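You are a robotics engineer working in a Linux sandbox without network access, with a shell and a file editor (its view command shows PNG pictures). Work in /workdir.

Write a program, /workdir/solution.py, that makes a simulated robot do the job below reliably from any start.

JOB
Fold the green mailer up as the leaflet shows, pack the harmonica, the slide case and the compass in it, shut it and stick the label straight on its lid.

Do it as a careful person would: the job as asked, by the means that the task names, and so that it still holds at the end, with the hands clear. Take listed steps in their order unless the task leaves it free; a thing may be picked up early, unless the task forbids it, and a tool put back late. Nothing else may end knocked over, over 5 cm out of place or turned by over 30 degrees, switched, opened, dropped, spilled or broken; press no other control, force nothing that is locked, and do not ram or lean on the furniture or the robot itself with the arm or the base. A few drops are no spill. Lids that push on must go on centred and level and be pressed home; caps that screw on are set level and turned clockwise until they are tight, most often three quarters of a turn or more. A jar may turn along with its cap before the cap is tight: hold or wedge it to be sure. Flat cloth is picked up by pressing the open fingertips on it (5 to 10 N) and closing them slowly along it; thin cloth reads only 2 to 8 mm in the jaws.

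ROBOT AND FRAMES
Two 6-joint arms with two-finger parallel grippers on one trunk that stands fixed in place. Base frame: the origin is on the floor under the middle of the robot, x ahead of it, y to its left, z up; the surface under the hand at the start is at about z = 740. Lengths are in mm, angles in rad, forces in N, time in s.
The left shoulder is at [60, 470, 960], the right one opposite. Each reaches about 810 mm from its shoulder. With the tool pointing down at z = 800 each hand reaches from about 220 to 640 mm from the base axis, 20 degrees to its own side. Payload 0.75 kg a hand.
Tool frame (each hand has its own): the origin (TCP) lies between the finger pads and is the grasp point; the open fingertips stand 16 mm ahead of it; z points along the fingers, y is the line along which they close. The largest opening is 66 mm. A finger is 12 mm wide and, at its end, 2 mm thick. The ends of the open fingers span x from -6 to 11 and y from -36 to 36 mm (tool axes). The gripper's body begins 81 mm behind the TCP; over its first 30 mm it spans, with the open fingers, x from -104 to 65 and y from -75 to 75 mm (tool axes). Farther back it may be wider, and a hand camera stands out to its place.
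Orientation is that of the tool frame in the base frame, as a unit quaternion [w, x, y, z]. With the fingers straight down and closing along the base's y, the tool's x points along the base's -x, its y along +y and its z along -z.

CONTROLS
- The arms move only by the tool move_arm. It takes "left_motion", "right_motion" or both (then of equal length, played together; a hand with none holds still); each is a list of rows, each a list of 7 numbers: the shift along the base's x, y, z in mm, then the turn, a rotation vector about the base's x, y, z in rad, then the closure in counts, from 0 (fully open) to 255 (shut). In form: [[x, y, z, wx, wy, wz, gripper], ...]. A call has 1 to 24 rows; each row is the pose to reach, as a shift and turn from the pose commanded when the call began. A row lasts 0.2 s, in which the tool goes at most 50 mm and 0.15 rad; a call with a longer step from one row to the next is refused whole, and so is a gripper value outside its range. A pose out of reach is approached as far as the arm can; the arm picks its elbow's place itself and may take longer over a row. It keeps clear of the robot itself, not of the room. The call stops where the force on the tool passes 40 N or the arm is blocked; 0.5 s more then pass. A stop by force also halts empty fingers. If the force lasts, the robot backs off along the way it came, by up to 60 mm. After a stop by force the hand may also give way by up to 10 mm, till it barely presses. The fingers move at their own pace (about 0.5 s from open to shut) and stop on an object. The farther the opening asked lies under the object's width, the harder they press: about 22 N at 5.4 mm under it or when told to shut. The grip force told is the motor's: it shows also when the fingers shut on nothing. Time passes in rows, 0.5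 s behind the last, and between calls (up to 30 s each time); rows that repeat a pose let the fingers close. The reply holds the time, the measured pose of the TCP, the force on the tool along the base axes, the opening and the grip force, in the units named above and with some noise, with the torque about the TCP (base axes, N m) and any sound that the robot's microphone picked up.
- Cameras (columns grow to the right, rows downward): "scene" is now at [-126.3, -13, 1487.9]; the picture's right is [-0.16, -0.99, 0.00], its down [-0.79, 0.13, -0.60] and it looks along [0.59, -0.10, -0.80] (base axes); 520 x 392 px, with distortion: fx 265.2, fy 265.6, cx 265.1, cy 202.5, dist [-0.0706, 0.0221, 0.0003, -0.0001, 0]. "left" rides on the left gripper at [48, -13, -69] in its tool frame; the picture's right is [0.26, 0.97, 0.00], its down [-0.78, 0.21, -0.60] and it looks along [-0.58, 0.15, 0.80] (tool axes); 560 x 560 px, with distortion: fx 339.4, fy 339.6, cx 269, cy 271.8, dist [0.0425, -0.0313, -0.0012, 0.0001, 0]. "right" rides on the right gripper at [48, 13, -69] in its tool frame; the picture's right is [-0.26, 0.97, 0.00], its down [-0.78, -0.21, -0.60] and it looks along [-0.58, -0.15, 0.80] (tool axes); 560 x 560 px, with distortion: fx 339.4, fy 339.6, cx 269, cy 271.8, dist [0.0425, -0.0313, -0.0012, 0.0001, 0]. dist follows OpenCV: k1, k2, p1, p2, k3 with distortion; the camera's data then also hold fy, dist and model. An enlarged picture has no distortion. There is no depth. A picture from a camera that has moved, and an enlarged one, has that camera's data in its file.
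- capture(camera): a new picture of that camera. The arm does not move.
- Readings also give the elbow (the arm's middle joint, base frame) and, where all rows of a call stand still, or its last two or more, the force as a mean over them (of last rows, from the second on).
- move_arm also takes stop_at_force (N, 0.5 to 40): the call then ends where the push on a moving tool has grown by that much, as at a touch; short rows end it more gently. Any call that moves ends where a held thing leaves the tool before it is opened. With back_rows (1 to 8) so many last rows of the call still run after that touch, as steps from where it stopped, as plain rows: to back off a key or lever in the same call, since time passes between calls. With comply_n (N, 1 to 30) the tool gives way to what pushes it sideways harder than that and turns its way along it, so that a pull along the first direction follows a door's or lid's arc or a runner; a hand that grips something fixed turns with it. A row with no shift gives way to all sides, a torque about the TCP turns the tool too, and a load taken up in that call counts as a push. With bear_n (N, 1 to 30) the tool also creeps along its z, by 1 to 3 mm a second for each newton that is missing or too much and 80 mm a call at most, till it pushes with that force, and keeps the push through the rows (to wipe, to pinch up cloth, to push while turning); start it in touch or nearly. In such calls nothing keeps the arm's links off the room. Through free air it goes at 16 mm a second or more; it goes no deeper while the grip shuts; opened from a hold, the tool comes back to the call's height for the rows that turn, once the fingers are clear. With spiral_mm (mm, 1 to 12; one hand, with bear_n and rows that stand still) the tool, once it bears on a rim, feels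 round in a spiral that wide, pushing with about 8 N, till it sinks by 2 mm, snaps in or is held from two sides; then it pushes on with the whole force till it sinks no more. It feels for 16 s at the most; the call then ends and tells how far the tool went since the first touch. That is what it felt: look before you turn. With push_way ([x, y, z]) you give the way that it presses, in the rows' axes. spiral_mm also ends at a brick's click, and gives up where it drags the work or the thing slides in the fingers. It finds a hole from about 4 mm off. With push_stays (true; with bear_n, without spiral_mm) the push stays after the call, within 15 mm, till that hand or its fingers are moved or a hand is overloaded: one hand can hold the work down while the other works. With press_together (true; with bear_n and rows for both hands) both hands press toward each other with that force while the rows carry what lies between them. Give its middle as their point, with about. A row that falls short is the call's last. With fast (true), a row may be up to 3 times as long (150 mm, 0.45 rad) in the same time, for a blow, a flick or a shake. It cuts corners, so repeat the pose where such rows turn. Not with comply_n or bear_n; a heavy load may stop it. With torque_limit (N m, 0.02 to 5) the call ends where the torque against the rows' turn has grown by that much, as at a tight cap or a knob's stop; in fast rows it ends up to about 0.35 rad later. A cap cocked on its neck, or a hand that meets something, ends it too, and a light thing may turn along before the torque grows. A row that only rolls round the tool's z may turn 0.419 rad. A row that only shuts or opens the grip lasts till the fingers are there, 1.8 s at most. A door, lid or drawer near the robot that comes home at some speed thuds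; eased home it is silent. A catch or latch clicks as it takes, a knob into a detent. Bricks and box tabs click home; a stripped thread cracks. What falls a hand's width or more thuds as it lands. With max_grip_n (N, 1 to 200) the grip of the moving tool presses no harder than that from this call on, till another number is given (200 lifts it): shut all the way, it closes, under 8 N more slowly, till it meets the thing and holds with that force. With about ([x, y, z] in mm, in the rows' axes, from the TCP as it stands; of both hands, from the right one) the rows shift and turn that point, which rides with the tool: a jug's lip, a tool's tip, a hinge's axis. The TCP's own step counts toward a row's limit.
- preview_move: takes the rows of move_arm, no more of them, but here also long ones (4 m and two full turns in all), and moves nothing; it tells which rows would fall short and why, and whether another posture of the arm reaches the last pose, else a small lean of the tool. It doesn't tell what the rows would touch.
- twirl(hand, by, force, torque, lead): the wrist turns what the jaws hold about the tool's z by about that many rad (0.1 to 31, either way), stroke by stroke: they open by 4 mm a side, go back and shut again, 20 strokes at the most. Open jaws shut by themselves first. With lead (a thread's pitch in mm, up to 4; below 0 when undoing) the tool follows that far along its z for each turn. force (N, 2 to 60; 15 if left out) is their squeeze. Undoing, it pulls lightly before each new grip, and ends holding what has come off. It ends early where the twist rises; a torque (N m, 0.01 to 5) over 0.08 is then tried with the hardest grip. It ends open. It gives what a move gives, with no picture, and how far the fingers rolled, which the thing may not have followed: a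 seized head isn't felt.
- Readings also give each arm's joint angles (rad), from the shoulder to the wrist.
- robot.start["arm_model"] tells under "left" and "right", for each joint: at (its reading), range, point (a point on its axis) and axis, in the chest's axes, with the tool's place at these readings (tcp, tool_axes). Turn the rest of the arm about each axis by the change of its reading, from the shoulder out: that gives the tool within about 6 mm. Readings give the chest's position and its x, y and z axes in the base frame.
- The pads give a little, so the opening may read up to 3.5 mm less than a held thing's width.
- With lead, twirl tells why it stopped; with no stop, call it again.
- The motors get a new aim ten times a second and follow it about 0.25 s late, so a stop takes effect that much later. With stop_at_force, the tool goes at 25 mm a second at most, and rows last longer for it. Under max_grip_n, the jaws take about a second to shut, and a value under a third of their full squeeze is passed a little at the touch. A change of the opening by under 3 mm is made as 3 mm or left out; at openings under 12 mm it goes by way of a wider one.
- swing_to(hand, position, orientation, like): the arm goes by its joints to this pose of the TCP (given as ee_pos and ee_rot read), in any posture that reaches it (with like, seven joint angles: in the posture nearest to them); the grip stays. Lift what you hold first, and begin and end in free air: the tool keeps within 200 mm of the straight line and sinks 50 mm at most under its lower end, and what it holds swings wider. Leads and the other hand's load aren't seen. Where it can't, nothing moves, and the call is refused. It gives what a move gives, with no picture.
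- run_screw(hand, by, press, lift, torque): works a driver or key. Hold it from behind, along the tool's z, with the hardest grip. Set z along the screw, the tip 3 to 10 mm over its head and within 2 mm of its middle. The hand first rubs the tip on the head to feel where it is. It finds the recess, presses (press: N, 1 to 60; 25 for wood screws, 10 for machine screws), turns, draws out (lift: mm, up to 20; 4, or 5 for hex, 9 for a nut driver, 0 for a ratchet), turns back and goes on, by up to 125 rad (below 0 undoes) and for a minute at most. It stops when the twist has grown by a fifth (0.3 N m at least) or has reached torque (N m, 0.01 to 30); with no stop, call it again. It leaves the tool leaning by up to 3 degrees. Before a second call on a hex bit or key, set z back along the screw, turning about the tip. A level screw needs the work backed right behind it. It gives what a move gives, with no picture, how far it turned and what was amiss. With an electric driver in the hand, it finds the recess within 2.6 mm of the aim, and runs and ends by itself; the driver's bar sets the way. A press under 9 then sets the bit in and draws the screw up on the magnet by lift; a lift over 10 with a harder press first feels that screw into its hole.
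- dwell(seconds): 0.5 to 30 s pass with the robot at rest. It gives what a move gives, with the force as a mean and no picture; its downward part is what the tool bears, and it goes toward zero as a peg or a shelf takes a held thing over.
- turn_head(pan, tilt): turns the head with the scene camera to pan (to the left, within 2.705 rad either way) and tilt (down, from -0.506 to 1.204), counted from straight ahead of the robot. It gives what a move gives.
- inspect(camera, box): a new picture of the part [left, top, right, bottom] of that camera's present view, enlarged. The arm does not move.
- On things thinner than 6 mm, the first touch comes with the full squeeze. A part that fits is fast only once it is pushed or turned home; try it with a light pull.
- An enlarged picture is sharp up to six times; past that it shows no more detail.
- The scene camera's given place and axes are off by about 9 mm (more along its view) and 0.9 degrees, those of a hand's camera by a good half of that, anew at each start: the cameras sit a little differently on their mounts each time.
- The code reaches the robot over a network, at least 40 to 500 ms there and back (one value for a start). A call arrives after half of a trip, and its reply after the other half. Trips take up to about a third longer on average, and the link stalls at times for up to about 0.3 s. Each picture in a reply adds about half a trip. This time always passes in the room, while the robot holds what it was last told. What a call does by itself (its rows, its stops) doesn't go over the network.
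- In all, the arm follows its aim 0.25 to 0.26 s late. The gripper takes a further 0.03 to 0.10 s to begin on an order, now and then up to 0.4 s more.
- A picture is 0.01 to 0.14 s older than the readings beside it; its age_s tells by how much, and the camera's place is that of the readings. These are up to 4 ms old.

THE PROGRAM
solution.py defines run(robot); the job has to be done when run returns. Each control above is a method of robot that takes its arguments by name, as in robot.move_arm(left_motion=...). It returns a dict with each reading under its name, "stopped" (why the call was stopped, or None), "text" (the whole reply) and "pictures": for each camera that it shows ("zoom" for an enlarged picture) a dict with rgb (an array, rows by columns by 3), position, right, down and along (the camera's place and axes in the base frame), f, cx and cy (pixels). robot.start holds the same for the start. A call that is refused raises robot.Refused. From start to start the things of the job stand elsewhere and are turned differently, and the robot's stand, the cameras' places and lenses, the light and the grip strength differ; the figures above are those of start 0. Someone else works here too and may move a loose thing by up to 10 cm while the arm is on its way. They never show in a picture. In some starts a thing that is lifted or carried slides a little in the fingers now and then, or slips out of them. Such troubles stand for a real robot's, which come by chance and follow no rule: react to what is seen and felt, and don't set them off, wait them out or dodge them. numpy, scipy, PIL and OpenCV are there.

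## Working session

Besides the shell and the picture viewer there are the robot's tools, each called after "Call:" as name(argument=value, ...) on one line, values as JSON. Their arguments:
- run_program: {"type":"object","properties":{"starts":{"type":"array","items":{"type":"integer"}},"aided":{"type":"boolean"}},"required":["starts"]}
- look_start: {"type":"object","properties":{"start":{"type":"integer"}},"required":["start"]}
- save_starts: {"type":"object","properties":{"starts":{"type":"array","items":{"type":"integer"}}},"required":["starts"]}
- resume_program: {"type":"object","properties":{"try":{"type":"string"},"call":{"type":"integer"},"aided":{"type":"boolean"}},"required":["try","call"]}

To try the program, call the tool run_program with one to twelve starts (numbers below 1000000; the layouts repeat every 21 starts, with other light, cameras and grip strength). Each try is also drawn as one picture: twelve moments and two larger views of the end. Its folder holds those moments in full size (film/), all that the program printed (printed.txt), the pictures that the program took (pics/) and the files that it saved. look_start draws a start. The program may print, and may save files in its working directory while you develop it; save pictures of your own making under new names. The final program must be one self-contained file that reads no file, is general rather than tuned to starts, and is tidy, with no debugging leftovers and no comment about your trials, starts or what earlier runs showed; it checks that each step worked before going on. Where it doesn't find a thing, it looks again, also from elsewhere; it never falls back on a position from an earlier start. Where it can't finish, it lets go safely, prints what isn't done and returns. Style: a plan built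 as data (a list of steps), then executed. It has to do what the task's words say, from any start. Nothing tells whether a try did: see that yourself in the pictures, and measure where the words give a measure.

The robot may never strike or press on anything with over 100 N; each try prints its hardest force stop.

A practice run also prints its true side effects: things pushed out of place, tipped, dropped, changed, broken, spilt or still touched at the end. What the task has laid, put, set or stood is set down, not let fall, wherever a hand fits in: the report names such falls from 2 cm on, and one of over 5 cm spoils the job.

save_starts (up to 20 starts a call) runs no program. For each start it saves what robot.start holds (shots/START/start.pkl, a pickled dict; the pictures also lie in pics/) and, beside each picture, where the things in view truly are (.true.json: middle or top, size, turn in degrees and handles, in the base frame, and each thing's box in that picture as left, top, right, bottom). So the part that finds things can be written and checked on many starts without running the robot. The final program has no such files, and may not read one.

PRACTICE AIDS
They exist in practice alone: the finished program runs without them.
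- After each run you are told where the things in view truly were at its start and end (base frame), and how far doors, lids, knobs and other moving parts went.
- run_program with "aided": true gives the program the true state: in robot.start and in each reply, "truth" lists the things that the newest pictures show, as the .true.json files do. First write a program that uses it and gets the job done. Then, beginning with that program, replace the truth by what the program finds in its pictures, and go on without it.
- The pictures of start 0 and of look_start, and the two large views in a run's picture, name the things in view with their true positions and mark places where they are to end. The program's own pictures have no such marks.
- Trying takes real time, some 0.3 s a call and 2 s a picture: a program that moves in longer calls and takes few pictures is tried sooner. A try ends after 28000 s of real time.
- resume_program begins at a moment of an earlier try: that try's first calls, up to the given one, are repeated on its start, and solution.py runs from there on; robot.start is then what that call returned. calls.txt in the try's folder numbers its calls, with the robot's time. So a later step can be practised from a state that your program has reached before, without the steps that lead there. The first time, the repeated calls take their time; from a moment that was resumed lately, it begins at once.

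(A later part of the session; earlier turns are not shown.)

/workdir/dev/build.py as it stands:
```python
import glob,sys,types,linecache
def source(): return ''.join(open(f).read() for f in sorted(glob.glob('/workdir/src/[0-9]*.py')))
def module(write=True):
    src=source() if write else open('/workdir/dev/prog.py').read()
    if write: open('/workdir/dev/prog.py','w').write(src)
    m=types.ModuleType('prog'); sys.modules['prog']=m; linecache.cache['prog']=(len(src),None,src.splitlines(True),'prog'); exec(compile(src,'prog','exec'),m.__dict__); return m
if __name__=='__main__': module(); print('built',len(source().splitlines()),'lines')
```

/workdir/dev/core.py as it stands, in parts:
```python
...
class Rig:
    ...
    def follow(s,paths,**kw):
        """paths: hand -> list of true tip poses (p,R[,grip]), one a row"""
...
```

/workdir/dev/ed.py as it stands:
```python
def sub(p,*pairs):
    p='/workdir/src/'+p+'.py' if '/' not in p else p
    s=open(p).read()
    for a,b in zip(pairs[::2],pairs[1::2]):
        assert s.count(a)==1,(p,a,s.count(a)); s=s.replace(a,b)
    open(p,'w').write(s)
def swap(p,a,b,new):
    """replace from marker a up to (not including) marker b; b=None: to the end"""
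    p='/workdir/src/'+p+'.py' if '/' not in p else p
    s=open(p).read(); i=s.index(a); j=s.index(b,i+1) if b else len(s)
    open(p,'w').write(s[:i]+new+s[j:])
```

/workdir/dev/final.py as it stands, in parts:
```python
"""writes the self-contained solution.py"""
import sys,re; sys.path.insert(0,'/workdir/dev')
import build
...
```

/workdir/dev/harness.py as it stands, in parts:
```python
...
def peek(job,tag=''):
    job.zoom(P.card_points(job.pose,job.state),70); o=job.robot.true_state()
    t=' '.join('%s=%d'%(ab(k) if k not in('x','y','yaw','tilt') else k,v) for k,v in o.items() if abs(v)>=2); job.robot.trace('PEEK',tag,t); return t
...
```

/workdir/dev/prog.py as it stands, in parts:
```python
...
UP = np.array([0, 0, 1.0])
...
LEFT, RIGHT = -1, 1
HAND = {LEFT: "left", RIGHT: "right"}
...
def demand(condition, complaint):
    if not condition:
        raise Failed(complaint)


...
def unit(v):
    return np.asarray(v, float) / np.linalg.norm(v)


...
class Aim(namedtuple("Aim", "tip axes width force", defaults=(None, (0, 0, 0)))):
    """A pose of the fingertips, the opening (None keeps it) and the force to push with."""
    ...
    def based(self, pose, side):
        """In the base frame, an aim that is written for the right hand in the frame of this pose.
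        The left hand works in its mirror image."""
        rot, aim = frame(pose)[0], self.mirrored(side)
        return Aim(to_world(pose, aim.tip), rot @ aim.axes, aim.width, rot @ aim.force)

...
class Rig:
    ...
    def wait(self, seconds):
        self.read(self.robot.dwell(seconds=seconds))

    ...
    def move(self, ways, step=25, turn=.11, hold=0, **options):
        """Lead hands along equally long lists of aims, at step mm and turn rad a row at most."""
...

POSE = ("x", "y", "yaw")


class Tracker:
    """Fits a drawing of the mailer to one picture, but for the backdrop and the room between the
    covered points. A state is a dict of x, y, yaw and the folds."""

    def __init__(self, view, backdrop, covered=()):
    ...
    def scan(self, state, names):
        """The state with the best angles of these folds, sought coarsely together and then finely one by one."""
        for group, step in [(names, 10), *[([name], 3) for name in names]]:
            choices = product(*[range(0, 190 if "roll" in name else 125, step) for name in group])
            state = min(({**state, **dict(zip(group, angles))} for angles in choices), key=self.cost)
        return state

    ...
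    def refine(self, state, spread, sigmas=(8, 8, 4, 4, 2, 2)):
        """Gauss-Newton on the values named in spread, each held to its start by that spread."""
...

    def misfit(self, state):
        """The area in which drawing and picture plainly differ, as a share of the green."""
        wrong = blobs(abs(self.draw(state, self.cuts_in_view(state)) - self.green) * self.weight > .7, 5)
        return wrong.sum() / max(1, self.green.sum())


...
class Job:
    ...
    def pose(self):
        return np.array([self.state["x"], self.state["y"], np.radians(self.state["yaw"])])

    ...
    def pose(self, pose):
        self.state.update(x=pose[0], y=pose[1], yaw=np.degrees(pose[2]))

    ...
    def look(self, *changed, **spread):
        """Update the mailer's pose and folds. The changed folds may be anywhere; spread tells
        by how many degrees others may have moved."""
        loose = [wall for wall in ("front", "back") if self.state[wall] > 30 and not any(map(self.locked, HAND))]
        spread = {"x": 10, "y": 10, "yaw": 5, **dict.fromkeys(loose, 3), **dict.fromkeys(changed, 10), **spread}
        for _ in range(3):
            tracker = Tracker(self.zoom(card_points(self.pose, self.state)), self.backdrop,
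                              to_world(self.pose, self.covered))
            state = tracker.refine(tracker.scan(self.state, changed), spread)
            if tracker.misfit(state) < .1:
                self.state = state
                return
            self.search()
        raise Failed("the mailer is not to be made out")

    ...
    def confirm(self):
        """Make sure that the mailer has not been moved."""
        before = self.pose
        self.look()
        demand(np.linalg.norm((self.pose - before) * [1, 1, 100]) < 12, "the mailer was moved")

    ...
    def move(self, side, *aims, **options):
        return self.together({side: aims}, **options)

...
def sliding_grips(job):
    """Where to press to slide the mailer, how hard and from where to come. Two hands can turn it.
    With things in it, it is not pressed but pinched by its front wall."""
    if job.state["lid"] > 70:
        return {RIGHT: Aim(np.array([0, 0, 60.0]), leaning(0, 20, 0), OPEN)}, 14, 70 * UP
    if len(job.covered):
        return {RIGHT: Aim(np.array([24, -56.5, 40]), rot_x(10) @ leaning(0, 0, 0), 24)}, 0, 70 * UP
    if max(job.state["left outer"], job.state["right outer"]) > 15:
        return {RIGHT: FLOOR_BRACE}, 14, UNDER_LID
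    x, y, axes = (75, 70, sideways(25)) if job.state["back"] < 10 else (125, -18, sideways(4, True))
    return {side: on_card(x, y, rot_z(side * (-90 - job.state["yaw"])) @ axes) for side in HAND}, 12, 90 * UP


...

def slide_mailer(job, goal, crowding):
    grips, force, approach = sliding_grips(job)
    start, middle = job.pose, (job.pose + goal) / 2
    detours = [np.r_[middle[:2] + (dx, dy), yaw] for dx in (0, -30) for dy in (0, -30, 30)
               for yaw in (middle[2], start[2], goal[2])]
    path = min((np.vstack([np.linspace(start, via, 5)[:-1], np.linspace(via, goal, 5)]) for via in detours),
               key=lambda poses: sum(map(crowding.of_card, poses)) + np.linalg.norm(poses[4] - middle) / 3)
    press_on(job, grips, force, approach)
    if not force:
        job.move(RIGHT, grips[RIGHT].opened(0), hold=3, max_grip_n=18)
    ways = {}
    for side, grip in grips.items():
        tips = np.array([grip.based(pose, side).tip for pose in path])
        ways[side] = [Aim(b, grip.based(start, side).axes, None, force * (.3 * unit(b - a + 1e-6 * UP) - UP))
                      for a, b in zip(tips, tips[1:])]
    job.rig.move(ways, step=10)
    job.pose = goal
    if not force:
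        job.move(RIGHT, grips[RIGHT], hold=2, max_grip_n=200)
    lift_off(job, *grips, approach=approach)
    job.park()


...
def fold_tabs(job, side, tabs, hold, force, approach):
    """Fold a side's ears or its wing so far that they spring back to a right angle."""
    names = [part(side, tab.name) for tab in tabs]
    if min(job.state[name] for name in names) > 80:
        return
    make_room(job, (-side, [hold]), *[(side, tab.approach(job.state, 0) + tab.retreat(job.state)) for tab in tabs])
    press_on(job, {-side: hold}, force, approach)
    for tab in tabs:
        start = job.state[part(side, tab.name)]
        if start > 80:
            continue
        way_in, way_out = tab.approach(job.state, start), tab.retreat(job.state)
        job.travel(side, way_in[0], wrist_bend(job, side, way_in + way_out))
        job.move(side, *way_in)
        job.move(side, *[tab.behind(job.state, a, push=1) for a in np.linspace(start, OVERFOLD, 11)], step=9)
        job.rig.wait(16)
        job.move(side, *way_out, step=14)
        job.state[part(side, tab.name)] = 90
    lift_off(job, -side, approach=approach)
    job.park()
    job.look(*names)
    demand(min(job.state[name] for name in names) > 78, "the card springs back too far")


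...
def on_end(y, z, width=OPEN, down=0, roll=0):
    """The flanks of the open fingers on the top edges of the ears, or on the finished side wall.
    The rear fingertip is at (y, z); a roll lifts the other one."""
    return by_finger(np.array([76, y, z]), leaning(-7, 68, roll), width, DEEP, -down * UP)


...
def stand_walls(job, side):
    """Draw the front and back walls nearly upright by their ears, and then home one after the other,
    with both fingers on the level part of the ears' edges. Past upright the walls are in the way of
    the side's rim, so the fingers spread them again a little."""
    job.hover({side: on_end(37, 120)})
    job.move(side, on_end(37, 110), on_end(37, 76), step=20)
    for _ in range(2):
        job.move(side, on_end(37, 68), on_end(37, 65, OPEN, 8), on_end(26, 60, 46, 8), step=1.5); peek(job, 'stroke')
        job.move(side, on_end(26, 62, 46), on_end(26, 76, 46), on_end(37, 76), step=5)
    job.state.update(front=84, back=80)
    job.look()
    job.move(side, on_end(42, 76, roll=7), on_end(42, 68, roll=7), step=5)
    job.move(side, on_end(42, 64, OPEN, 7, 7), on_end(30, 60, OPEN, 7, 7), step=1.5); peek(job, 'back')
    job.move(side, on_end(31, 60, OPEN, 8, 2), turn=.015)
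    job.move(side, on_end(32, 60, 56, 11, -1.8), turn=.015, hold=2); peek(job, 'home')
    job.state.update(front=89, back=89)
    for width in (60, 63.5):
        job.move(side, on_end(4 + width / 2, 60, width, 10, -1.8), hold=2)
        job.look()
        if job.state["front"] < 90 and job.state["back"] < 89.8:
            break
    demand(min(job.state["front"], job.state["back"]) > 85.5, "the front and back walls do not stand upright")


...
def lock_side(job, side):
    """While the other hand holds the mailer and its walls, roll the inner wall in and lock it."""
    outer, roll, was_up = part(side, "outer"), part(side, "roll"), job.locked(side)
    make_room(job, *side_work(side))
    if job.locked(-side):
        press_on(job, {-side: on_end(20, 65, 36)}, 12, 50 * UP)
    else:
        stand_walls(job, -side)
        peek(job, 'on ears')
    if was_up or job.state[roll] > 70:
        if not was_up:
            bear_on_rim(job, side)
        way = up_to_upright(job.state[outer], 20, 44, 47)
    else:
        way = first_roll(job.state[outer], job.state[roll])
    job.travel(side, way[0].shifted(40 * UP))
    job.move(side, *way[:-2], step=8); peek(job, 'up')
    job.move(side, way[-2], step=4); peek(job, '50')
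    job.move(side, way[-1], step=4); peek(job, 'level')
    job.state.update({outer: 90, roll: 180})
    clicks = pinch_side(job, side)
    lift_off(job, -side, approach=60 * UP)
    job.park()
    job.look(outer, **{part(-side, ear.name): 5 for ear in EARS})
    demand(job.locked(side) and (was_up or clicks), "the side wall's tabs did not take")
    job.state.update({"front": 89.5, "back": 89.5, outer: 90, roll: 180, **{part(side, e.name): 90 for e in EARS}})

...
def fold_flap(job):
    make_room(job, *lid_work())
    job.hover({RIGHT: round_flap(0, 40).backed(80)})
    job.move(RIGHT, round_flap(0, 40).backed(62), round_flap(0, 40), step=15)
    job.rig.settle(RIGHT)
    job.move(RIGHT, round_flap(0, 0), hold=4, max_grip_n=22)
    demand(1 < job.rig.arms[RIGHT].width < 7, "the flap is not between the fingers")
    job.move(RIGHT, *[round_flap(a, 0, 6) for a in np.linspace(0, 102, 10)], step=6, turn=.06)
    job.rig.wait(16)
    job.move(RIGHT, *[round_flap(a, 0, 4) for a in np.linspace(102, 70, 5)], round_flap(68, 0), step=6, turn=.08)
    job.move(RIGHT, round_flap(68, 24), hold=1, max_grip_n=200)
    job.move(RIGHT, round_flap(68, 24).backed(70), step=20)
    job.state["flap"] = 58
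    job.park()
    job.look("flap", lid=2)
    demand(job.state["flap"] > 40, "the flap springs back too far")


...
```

```bash
cd /workdir && cat > /tmp/e.py <<'E'
import sys; sys.path.insert(0,'/workdir/dev')
from ed import *
sub('70_sides','''on_end(32, 60, 56, 11, -1.8)''','''on_end(32, 60, 56, 12, -1.7)''',
'''    for width in (60, 63.5):
        job.move(side, on_end(4 + width / 2, 60, width, 10, -1.8), hold=2)
        job.look()
        if job.state["front"] < 90 and job.state["back"] < 89.8:
''','''    for width, force in ((60, 16), (63.5, 17.5)):
        job.move(side, on_end(4 + width / 2, 60, width, force, -1.7), hold=2)
        job.look()
        if job.state["front"] < 90.2 and job.state["back"] < 89.8:
''',
'''    job.move(side, *way[:-2], step=8); peek(job, 'up')
''','''    job.move(side, *way[:-2], step=8); peek(job, 'up')
    job.state[outer] = 85
    job.confirm()
''')
sub('50_job','''            state = tracker.refine(tracker.scan(self.state, changed), spread)
''','''            state = tracker.follow(self.state, changed, spread)
''','''np.linalg.norm((self.pose - before) * [1, 1, 100]) < 12''','''distance(before, self.state) < 12''',
'''        before = self.pose
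        self.look()''','''        before = self.state
        self.look()''')
sub('30_vision','''POSE = ("x", "y", "yaw")
''','''POSE = ("x", "y", "yaw")


def distance(state, other):
    """About how far the mailer's corners lie apart in two states."""
    return np.linalg.norm([(state[name] - other[name]) * scale for name, scale in zip(POSE, (1, 1, 1.75))])
''','''    def misfit(self''','''    def follow(self, state, changed, spread):
        """Scan the changed folds and refine the state, over again while that moves the mailer."""
        for _ in range(4):
            before, state = state, self.refine(self.scan(state, changed), spread)
            if distance(before, state) < (3 if changed else 8):
                break
        return state

    def misfit(self''')
sub('60_handling','''        ways[side] = [Aim(b, grip.based(start, side).axes, None, force * (.3 * unit(b - a + 1e-6 * UP) - UP))
                      for a, b in zip(tips, tips[1:])]
''','''        headings = [unit(step + 1e-6 * UP) for step in np.diff(tips, axis=0)]
        ways[side] = [Aim(tip, grip.based(start, side).axes, None, force * (.3 * way - (1 - .15 * way[0]) * UP))
                      for tip, way in zip(tips[1:], headings)]
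''','''for side in HAND}, 12, 90 * UP''','''for side in HAND}, 13, 90 * UP''',
'''    job.pose = goal
''','''    job.pose = goal - [0, 0, slip]
''','''def slide_mailer(job, goal, crowding):
    grips, force, approach = sliding_grips(job)
''','''def slide_mailer(job, goal, crowding):
    """The fingers slip a little as they turn the mailer, so they go farther than it has to."""
    grips, force, approach = sliding_grips(job)
    slip = np.clip(.4 * (goal[2] - job.pose[2]), -.12, .12)
    goal = goal + [0, 0, slip]
''')
sub('80_lid','''    job.rig.wait(16)
''','''    job.rig.wait(16)
    demand(job.rig.arms[RIGHT].width > 1, "the flap slipped from the fingers")
''','''    job.look("flap", lid=2)
    demand(job.state["flap"] > 40, "the flap springs back too far")
''','''    job.look("flap")
    demand(job.state["flap"] > 22, "the flap springs back too far")
    job.state["flap"] = 58
''')
E
python3 /tmp/e.py && python3 dev/build.py && cat dev/final.py && cat src/75_packing.py src/85_label.py src/55_survey.py
```

```text
built 2035 lines
"""writes the self-contained solution.py"""
import sys,re; sys.path.insert(0,'/workdir/dev')
import build
s=build.source()
s=re.sub(r'; (peek|note)\(job.*','',s)
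s=re.sub(r'\n *(peek|note)\(job.*','',s)
assert not re.search(r'peek|note\(|robot\.T\b',s)
compile(s,'solution.py','exec')
open('/workdir/solution.py','w').write(s); print('solution.py',s.count('\n'),'lines; longest',max(map(len,s.split('\n'))))
# ---------------------------------------------------------------- step: pack an item

Place = namedtuple("Place", "tip picked laid turns")
ALONG, CROSSWISE = leaning(0, 0, 0), rot_x(10) @ sideways(0, True)
PLACES = {
    "harmonica": Place((0, 33, 16), ALONG, rot_x(30) @ ALONG, (0, 180)),
    "slide case": Place((-32, -16, 10), CROSSWISE, CROSSWISE, range(0, 360, 90)),
    "compass": Place((35, -16, 10), CROSSWISE, CROSSWISE, range(0, 360, 30)),
}
OVER_MAILER = Aim(np.array([0, -25, 130.0]), rot_x(15) @ sideways(0, True), OPEN)
GRASP_HEIGHT, GENTLE_GRIP = 6.0, 13
CLOSE_FIT, EXPECTED_FIT = .42, .22  # how well a hand camera's view has to fit: anywhere, and where the item should be


def best_grasp(job, name, block):
    """The grasp in the item's own frame that leaves the joints and the fingers the most room."""
    others = cKDTree(np.vstack([card_points(job.pose, job.state),
                                *[thing.points() for n, thing in job.things.items() if n not in (name, "board")]]))
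    balls = hand_balls(OPEN)

    def merit(grasp):
        aim = grasp.based(block.pose, RIGHT)
        room = (free_room(others, aim.tip + (balls[:, :3] - TIP) @ aim.axes.T) - balls[:, 3]).min()
        return min(freedom(RIGHT, [aim, aim.shifted(100 * UP)]), 20 + 2 * room)

    return max((Aim(np.array([0, 0, block.base + GRASP_HEIGHT]), rot_z(turn) @ PLACES[name].picked, OPEN)
                for turn in PLACES[name].turns), key=merit)


def seen_at(view, name, place, tolerance):
    seen = find_item(view, name, around(place, max(ITEMS[name].size) / 2 + 25), EXPECTED_FIT)
    return seen if seen and np.linalg.norm(seen.pose[:2] - place[:2]) < tolerance else None


def holds(job, name):
    return abs(job.rig.arms[RIGHT].width - ITEMS[name].size[1]) < 6


def pick(job, name):
    """Take an item, after a last look at it from close by."""
    block = job.locate_item(name)
    grasp = best_grasp(job, name, block)
    job.travel(RIGHT, grasp.shifted(90 * UP), pose=block.pose)
    job.move(RIGHT, grasp.shifted(70 * UP), grasp.shifted(26 * UP), pose=block.pose, step=20)
    seen = seen_at(job.hand_picture(RIGHT), name, block.pose, 12)
    note(job, name, block, seen)
    demand(seen, f"the {name} was moved")
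    symmetry = np.radians(PLACES[name].turns[1])
    turned = 0 if ITEMS[name].round else (seen.pose[2] - block.pose[2] + symmetry / 2) % symmetry - symmetry / 2
    pose = np.r_[seen.pose[:2], block.pose[2] + turned]
    job.move(RIGHT, grasp.shifted(18 * UP), grasp, pose=pose, step=6)
    job.move(RIGHT, grasp.opened(0), pose=pose, hold=3, max_grip_n=GENTLE_GRIP)
    demand(holds(job, name), f"the {name} is not between the fingers")
    del job.things[name]
    job.load[RIGHT], job.taken_from = [(x, 0, 13, 30) for x in (-30, 0, 30)], job.rig.arms[RIGHT].aim
    job.move(RIGHT, grasp.opened(0).shifted(110 * UP), pose=pose, step=20)


def release(job, opening, way):
    """Open the right hand and take it away, along its fingers."""
    arm = job.rig.arms[RIGHT]
    job.rig.move({RIGHT: [arm.aim.opened(opening)]}, hold=2, max_grip_n=200)
    job.load[RIGHT], job.taken_from = (), None
    job.rig.move({RIGHT: [arm.aim.backed(way)]}, step=20)


def offset_in_hand(job, name):
    """How far the held item has slid from between the fingertips, in the mailer's axes."""
    view, hand = job.hand_picture(RIGHT), job.rig.arms[RIGHT].true_aim()
    rot = PLACES[name].picked @ hand.axes.T
    view = placed(view, rot @ (view["position"] - hand.tip) + (TABLE + GRASP_HEIGHT) * UP, rot @ camera_axes(view))
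    fit, x, y, _ = match_item(view, ITEMS[name], around((0, 0), 80), 0, [0], 1)
    note(job, 'in hand', fit, x, y)
    return np.array([x, y, 0]) * (fit > CLOSE_FIT and np.hypot(x, y) > 5)


def lies_in_mailer(job, name):
    """Whether the item hides the green floor at its place, or is seen elsewhere in the mailer."""
    job.travel(RIGHT, OVER_MAILER)
    job.move(RIGHT, OVER_MAILER)
    view, size = job.hand_picture(RIGHT), ITEMS[name].size
    top = lattice(*[np.linspace(-.4 * s, .4 * s, 15) for s in size[:2]], [size[2]]) + [*PLACES[name].tip[:2], CARD]
    green = map_coordinates(green_and_hidden(view)[0], project(view, to_world(job.pose, top)).T[::-1], order=1)
    note(job, name, 'green', green.mean())
    if green.mean() < .8:
        return True
    seen = find_item(view, name, around(job.pose, 100), CLOSE_FIT)
    return seen and (abs(to_local(job.pose, [*seen.pose[:2], 0])[:2]) < (85, 52)).all()


def pack(job, name):
    if name not in job.things and lies_in_mailer(job, name):
        return
    laid = Aim(np.array(PLACES[name].tip, float), PLACES[name].laid, 0)
    make_room(job, (RIGHT, [laid, laid.backed(125)]), *lid_work())
    pick(job, name)
    job.hover({RIGHT: laid.backed(125)})
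    demand(holds(job, name), f"the {name} slipped out")
    laid = laid.shifted(-offset_in_hand(job, name))
    job.move(RIGHT, laid.backed(90), laid.backed(15), step=15)
    job.rig.settle(RIGHT)
    demand(holds(job, name), f"the {name} slipped out")
    job.move(RIGHT, laid, step=5)
    release(job, ITEMS[name].size[1] + 8, 110)
    job.covered = lattice((-65, 65), (-30, 48), (20,))
    demand(lies_in_mailer(job, name), f"the {name} is not in the mailer")

# ---------------------------------------------------------------- steps: the label

LID_TOP = 58.5
LABEL_PLACE = 18 * ACROSS  # right of the lid's middle, as the leaflet shows
Hold = namedtuple("Hold", "aside free swivel")  # where, how far from its end and how slantwise the label is held
MEANT_HOLD = Hold(0, 65.5, 78)
SHOWING, SHOWING_HEIGHT = np.array([330, 0, SQUARE]), 240


def at_label(y, z, width, pitch=58, hold=MEANT_HOLD):
    """The jaws one above the other, pointing along the label, with the lower fingertip at (y, z)."""
    axes = rot_x(-pitch) @ tool_axes([*cos_sin(hold.swivel), 0], -UP)
    return by_finger(np.array([hold.aside, y, z]), axes, width, -UP)


def laying(hold, slope, lift=0, width=0, back=0):
    """The held end of the label while its far end lies on the lid."""
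    cos, sin = cos_sin(slope)
    length = hold.free - np.interp(slope, (9, 34), (1.5, 0))
    aim = at_label(LABEL_SIZE[1] / 2 - length * cos - back, LID_TOP + length * sin + lift, width, 42, hold)
    return aim.shifted(LEFT * LABEL_PLACE)


def dab(y, tilt=42, middle=LABEL_PLACE):
    """The shut fingertips come down on the label's middle line and press."""
    touch = Aim(middle + [0, y, LID_TOP + 3], leaning(0, tilt, 0), 0)
    return [touch.shifted(11 * UP), touch, touch.pushing(-6 * UP)]


def label_seen(job, place, height):
    corners = around(place, 90)
    return find_label(job.zoom_on(corners, height), corners, height)


def take_label(job):
    """Pinch the end that hangs over the feeder, while lifting it."""
    label = job.locate_label()
    job.travel(LEFT, at_label(-55, 150, 50), pose=label)
    job.move(LEFT, at_label(-55, 120, 50), at_label(-52, 62, 50), pose=label, step=20)
    job.rig.settle(LEFT)
    job.move(LEFT, at_label(-32, 62, 50), at_label(-30, 71, 50), at_label(-27, 78, 46), pose=label, step=4)
    job.move(LEFT, at_label(-27, 82, 20), at_label(-28, 88, 0), pose=label, step=3, hold=4, max_grip_n=20)
    job.move(LEFT, at_label(-32, 105, 0), at_label(-32, 160, 0), pose=label, step=6)


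def measure_hold(job):
    """Show the held label to the scene camera."""
    job.load[LEFT] = [(0, 0, 50, 40)]
    job.travel(LEFT, at_label(-28, SHOWING_HEIGHT, 0, 0), pose=SHOWING)
    hand = job.rig.arms[LEFT].true_aim()
    label = label_seen(job, SHOWING, hand.tip[2] - TABLE)
    note(job, label, job.robot.T.get('label'))
    if label is None:
        job.load[LEFT] = ()
        raise Failed("the label is not between the fingers")
    hand = hand.seen_from(label, LEFT)
    return Hold(hand.tip[0], LABEL_SIZE[1] / 2 - hand.tip[1], np.degrees(np.arctan2(*hand.axes[1::-1, 2])))


def lay_label(job):
    """Set the label's far end on the lid, lower the rest, and let go while the other hand holds it down."""
    make_room(job, (LEFT, [laying(MEANT_HOLD, 42, 70), laying(MEANT_HOLD, 9, 0, 14, 30)]), (RIGHT, dab(32) + dab(-33)))
    if label_seen(job, job.pose, LID_TOP) is not None:
        return
    if not job.load[LEFT]:
        take_label(job)
    hold = measure_hold(job); note(job, hold)
    job.hover({LEFT: laying(hold, 42, 70)})
    job.move(LEFT, laying(hold, 42, 12), step=12)
    job.rig.settle(LEFT)
    job.load[LEFT] = ()
    job.move(LEFT, laying(hold, 42, -2), *[laying(hold, slope) for slope in (34, 26, 18, 9)], step=4)
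    job.travel(RIGHT, dab(40)[0].shifted(35 * UP).backed(50))
    job.move(RIGHT, *dab(32), dab(32)[0], *dab(16), step=6, hold=2)
    job.move(LEFT, laying(hold, 9, 0, 14), hold=2, max_grip_n=200)
    job.move(LEFT, laying(hold, 9, 0, 14, 10), laying(hold, 9, 0, 14, 30), step=3)
    job.move(LEFT, laying(hold, 9, 60, 14, 50), step=15)
    job.park(LEFT)
    lift_off(job, RIGHT, approach=70 * UP)
    job.park()
    job.look()
    demand(label_seen(job, job.pose, LID_TOP) is not None, "the label does not lie on the lid")


def press_label(job):
    """Press the label on from its far end to its near one, and see that it lies straight."""
    job.park()
    job.look()
    label = label_seen(job, job.pose, LID_TOP)
    demand(label is not None, "the label does not lie on the lid")
    dabs = [dab(y, 20, np.zeros(3)) for y in np.linspace(33, -33, 8)]
    job.travel(RIGHT, dabs[0][0].shifted(50 * UP), pose=label)
    for aims in dabs:
        job.move(RIGHT, *aims, pose=label, step=6, hold=2)
        job.move(RIGHT, aims[0], pose=label)
    lift_off(job, RIGHT, approach=60 * UP)
    job.park()
    job.look()
    label = label_seen(job, job.pose, LID_TOP)
    note(job, label, job.pose, job.robot.T.get('label'))
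    demand(label is not None and abs(label[2] - job.pose[2]) < np.radians(8), "the label is not straight")
    demand(job.state["lid"] > 85, "the lid has come open")

# ---------------------------------------------------------------- step: get to know the room

Viewpoint = namedtuple("Viewpoint", "swivel tilt roll ahead aside distance")
VIEWPOINTS = [Viewpoint(*v) for v in (
    (20, 15, 0, 60, 80, 330), (70, 10, -50, 0, 40, 300), (80, 35, 40, 60, 60, 260), (45, 0, 70, 40, 100, 330),
    (90, 25, -100, 20, 120, 260), (60, 30, 0, -20, 150, 220), (30, 20, -130, 40, 120, 300))]


def view_aim(side, pose, view):
    axes = rot_z(side * view.swivel) @ rot_y(-view.tilt) @ rot_z(-side * view.roll) @ DOWN
    target = np.array([pose[0] + view.ahead, pose[1] - side * view.aside, TABLE])
    tip = target - axes @ (view.distance * unit([-.35, -.1 * side, .93]) + [48, 0, -69] - TIP)
    tip[0] = max(tip[0], 290)
    inward = unit((shoulder(side) - tip) * [1, 1, 0])
    aims = [Aim(tip + d * inward, axes) for d in range(0, 200, 10)]
    return next((aim for aim in aims if freedom(side, [aim]) > 14), None)


def survey(job):
    """Find the blank and the things, and learn the arms' and cameras' errors from views of the blank."""
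    job.park(RIGHT, LEFT)
    job.rig.read(job.robot.turn_head(pan=0.0, tilt=.95))
    job.search()
    job.look()
    job.locate_things()
    first_pose, sightings = job.pose, []
    for side in HAND:
        arm = job.rig.arms[side]
        for viewpoint in VIEWPOINTS:
            aim = view_aim(side, job.pose, viewpoint)
            if aim is None:
                continue
            job.go(side, aim)
            view = job.robot.capture(camera=HAND[side])["pictures"][HAND[side]]
            match = match_outline(hand_view(side, arm.joints, view, arm.errors), job.pose, (.08, 15))
            if match:
                sightings.append((side, arm.joints, view, match))
                job.pose = solve_errors(job.rig, sightings, job.pose, first_pose)
        job.park(side)
        if sum(s[0] == side for s in sightings) < 4:
            raise Failed("too few views of the blank")
    pose, job.pose = job.pose, first_pose
    job.look()
    if np.linalg.norm((job.pose - first_pose) * [1, 1, 200]) > 3:
        raise Failed("the blank was moved")
    job.pose = pose
    for _ in range(2):
        match = match_outline(job.zoom(card_points(pose, {})), pose, (.02, 10))
        if match is None:
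            raise Failed("the blank is not to be made out")
        job.scene_error = job.scene_error + match.change
    job.locate_things()
```

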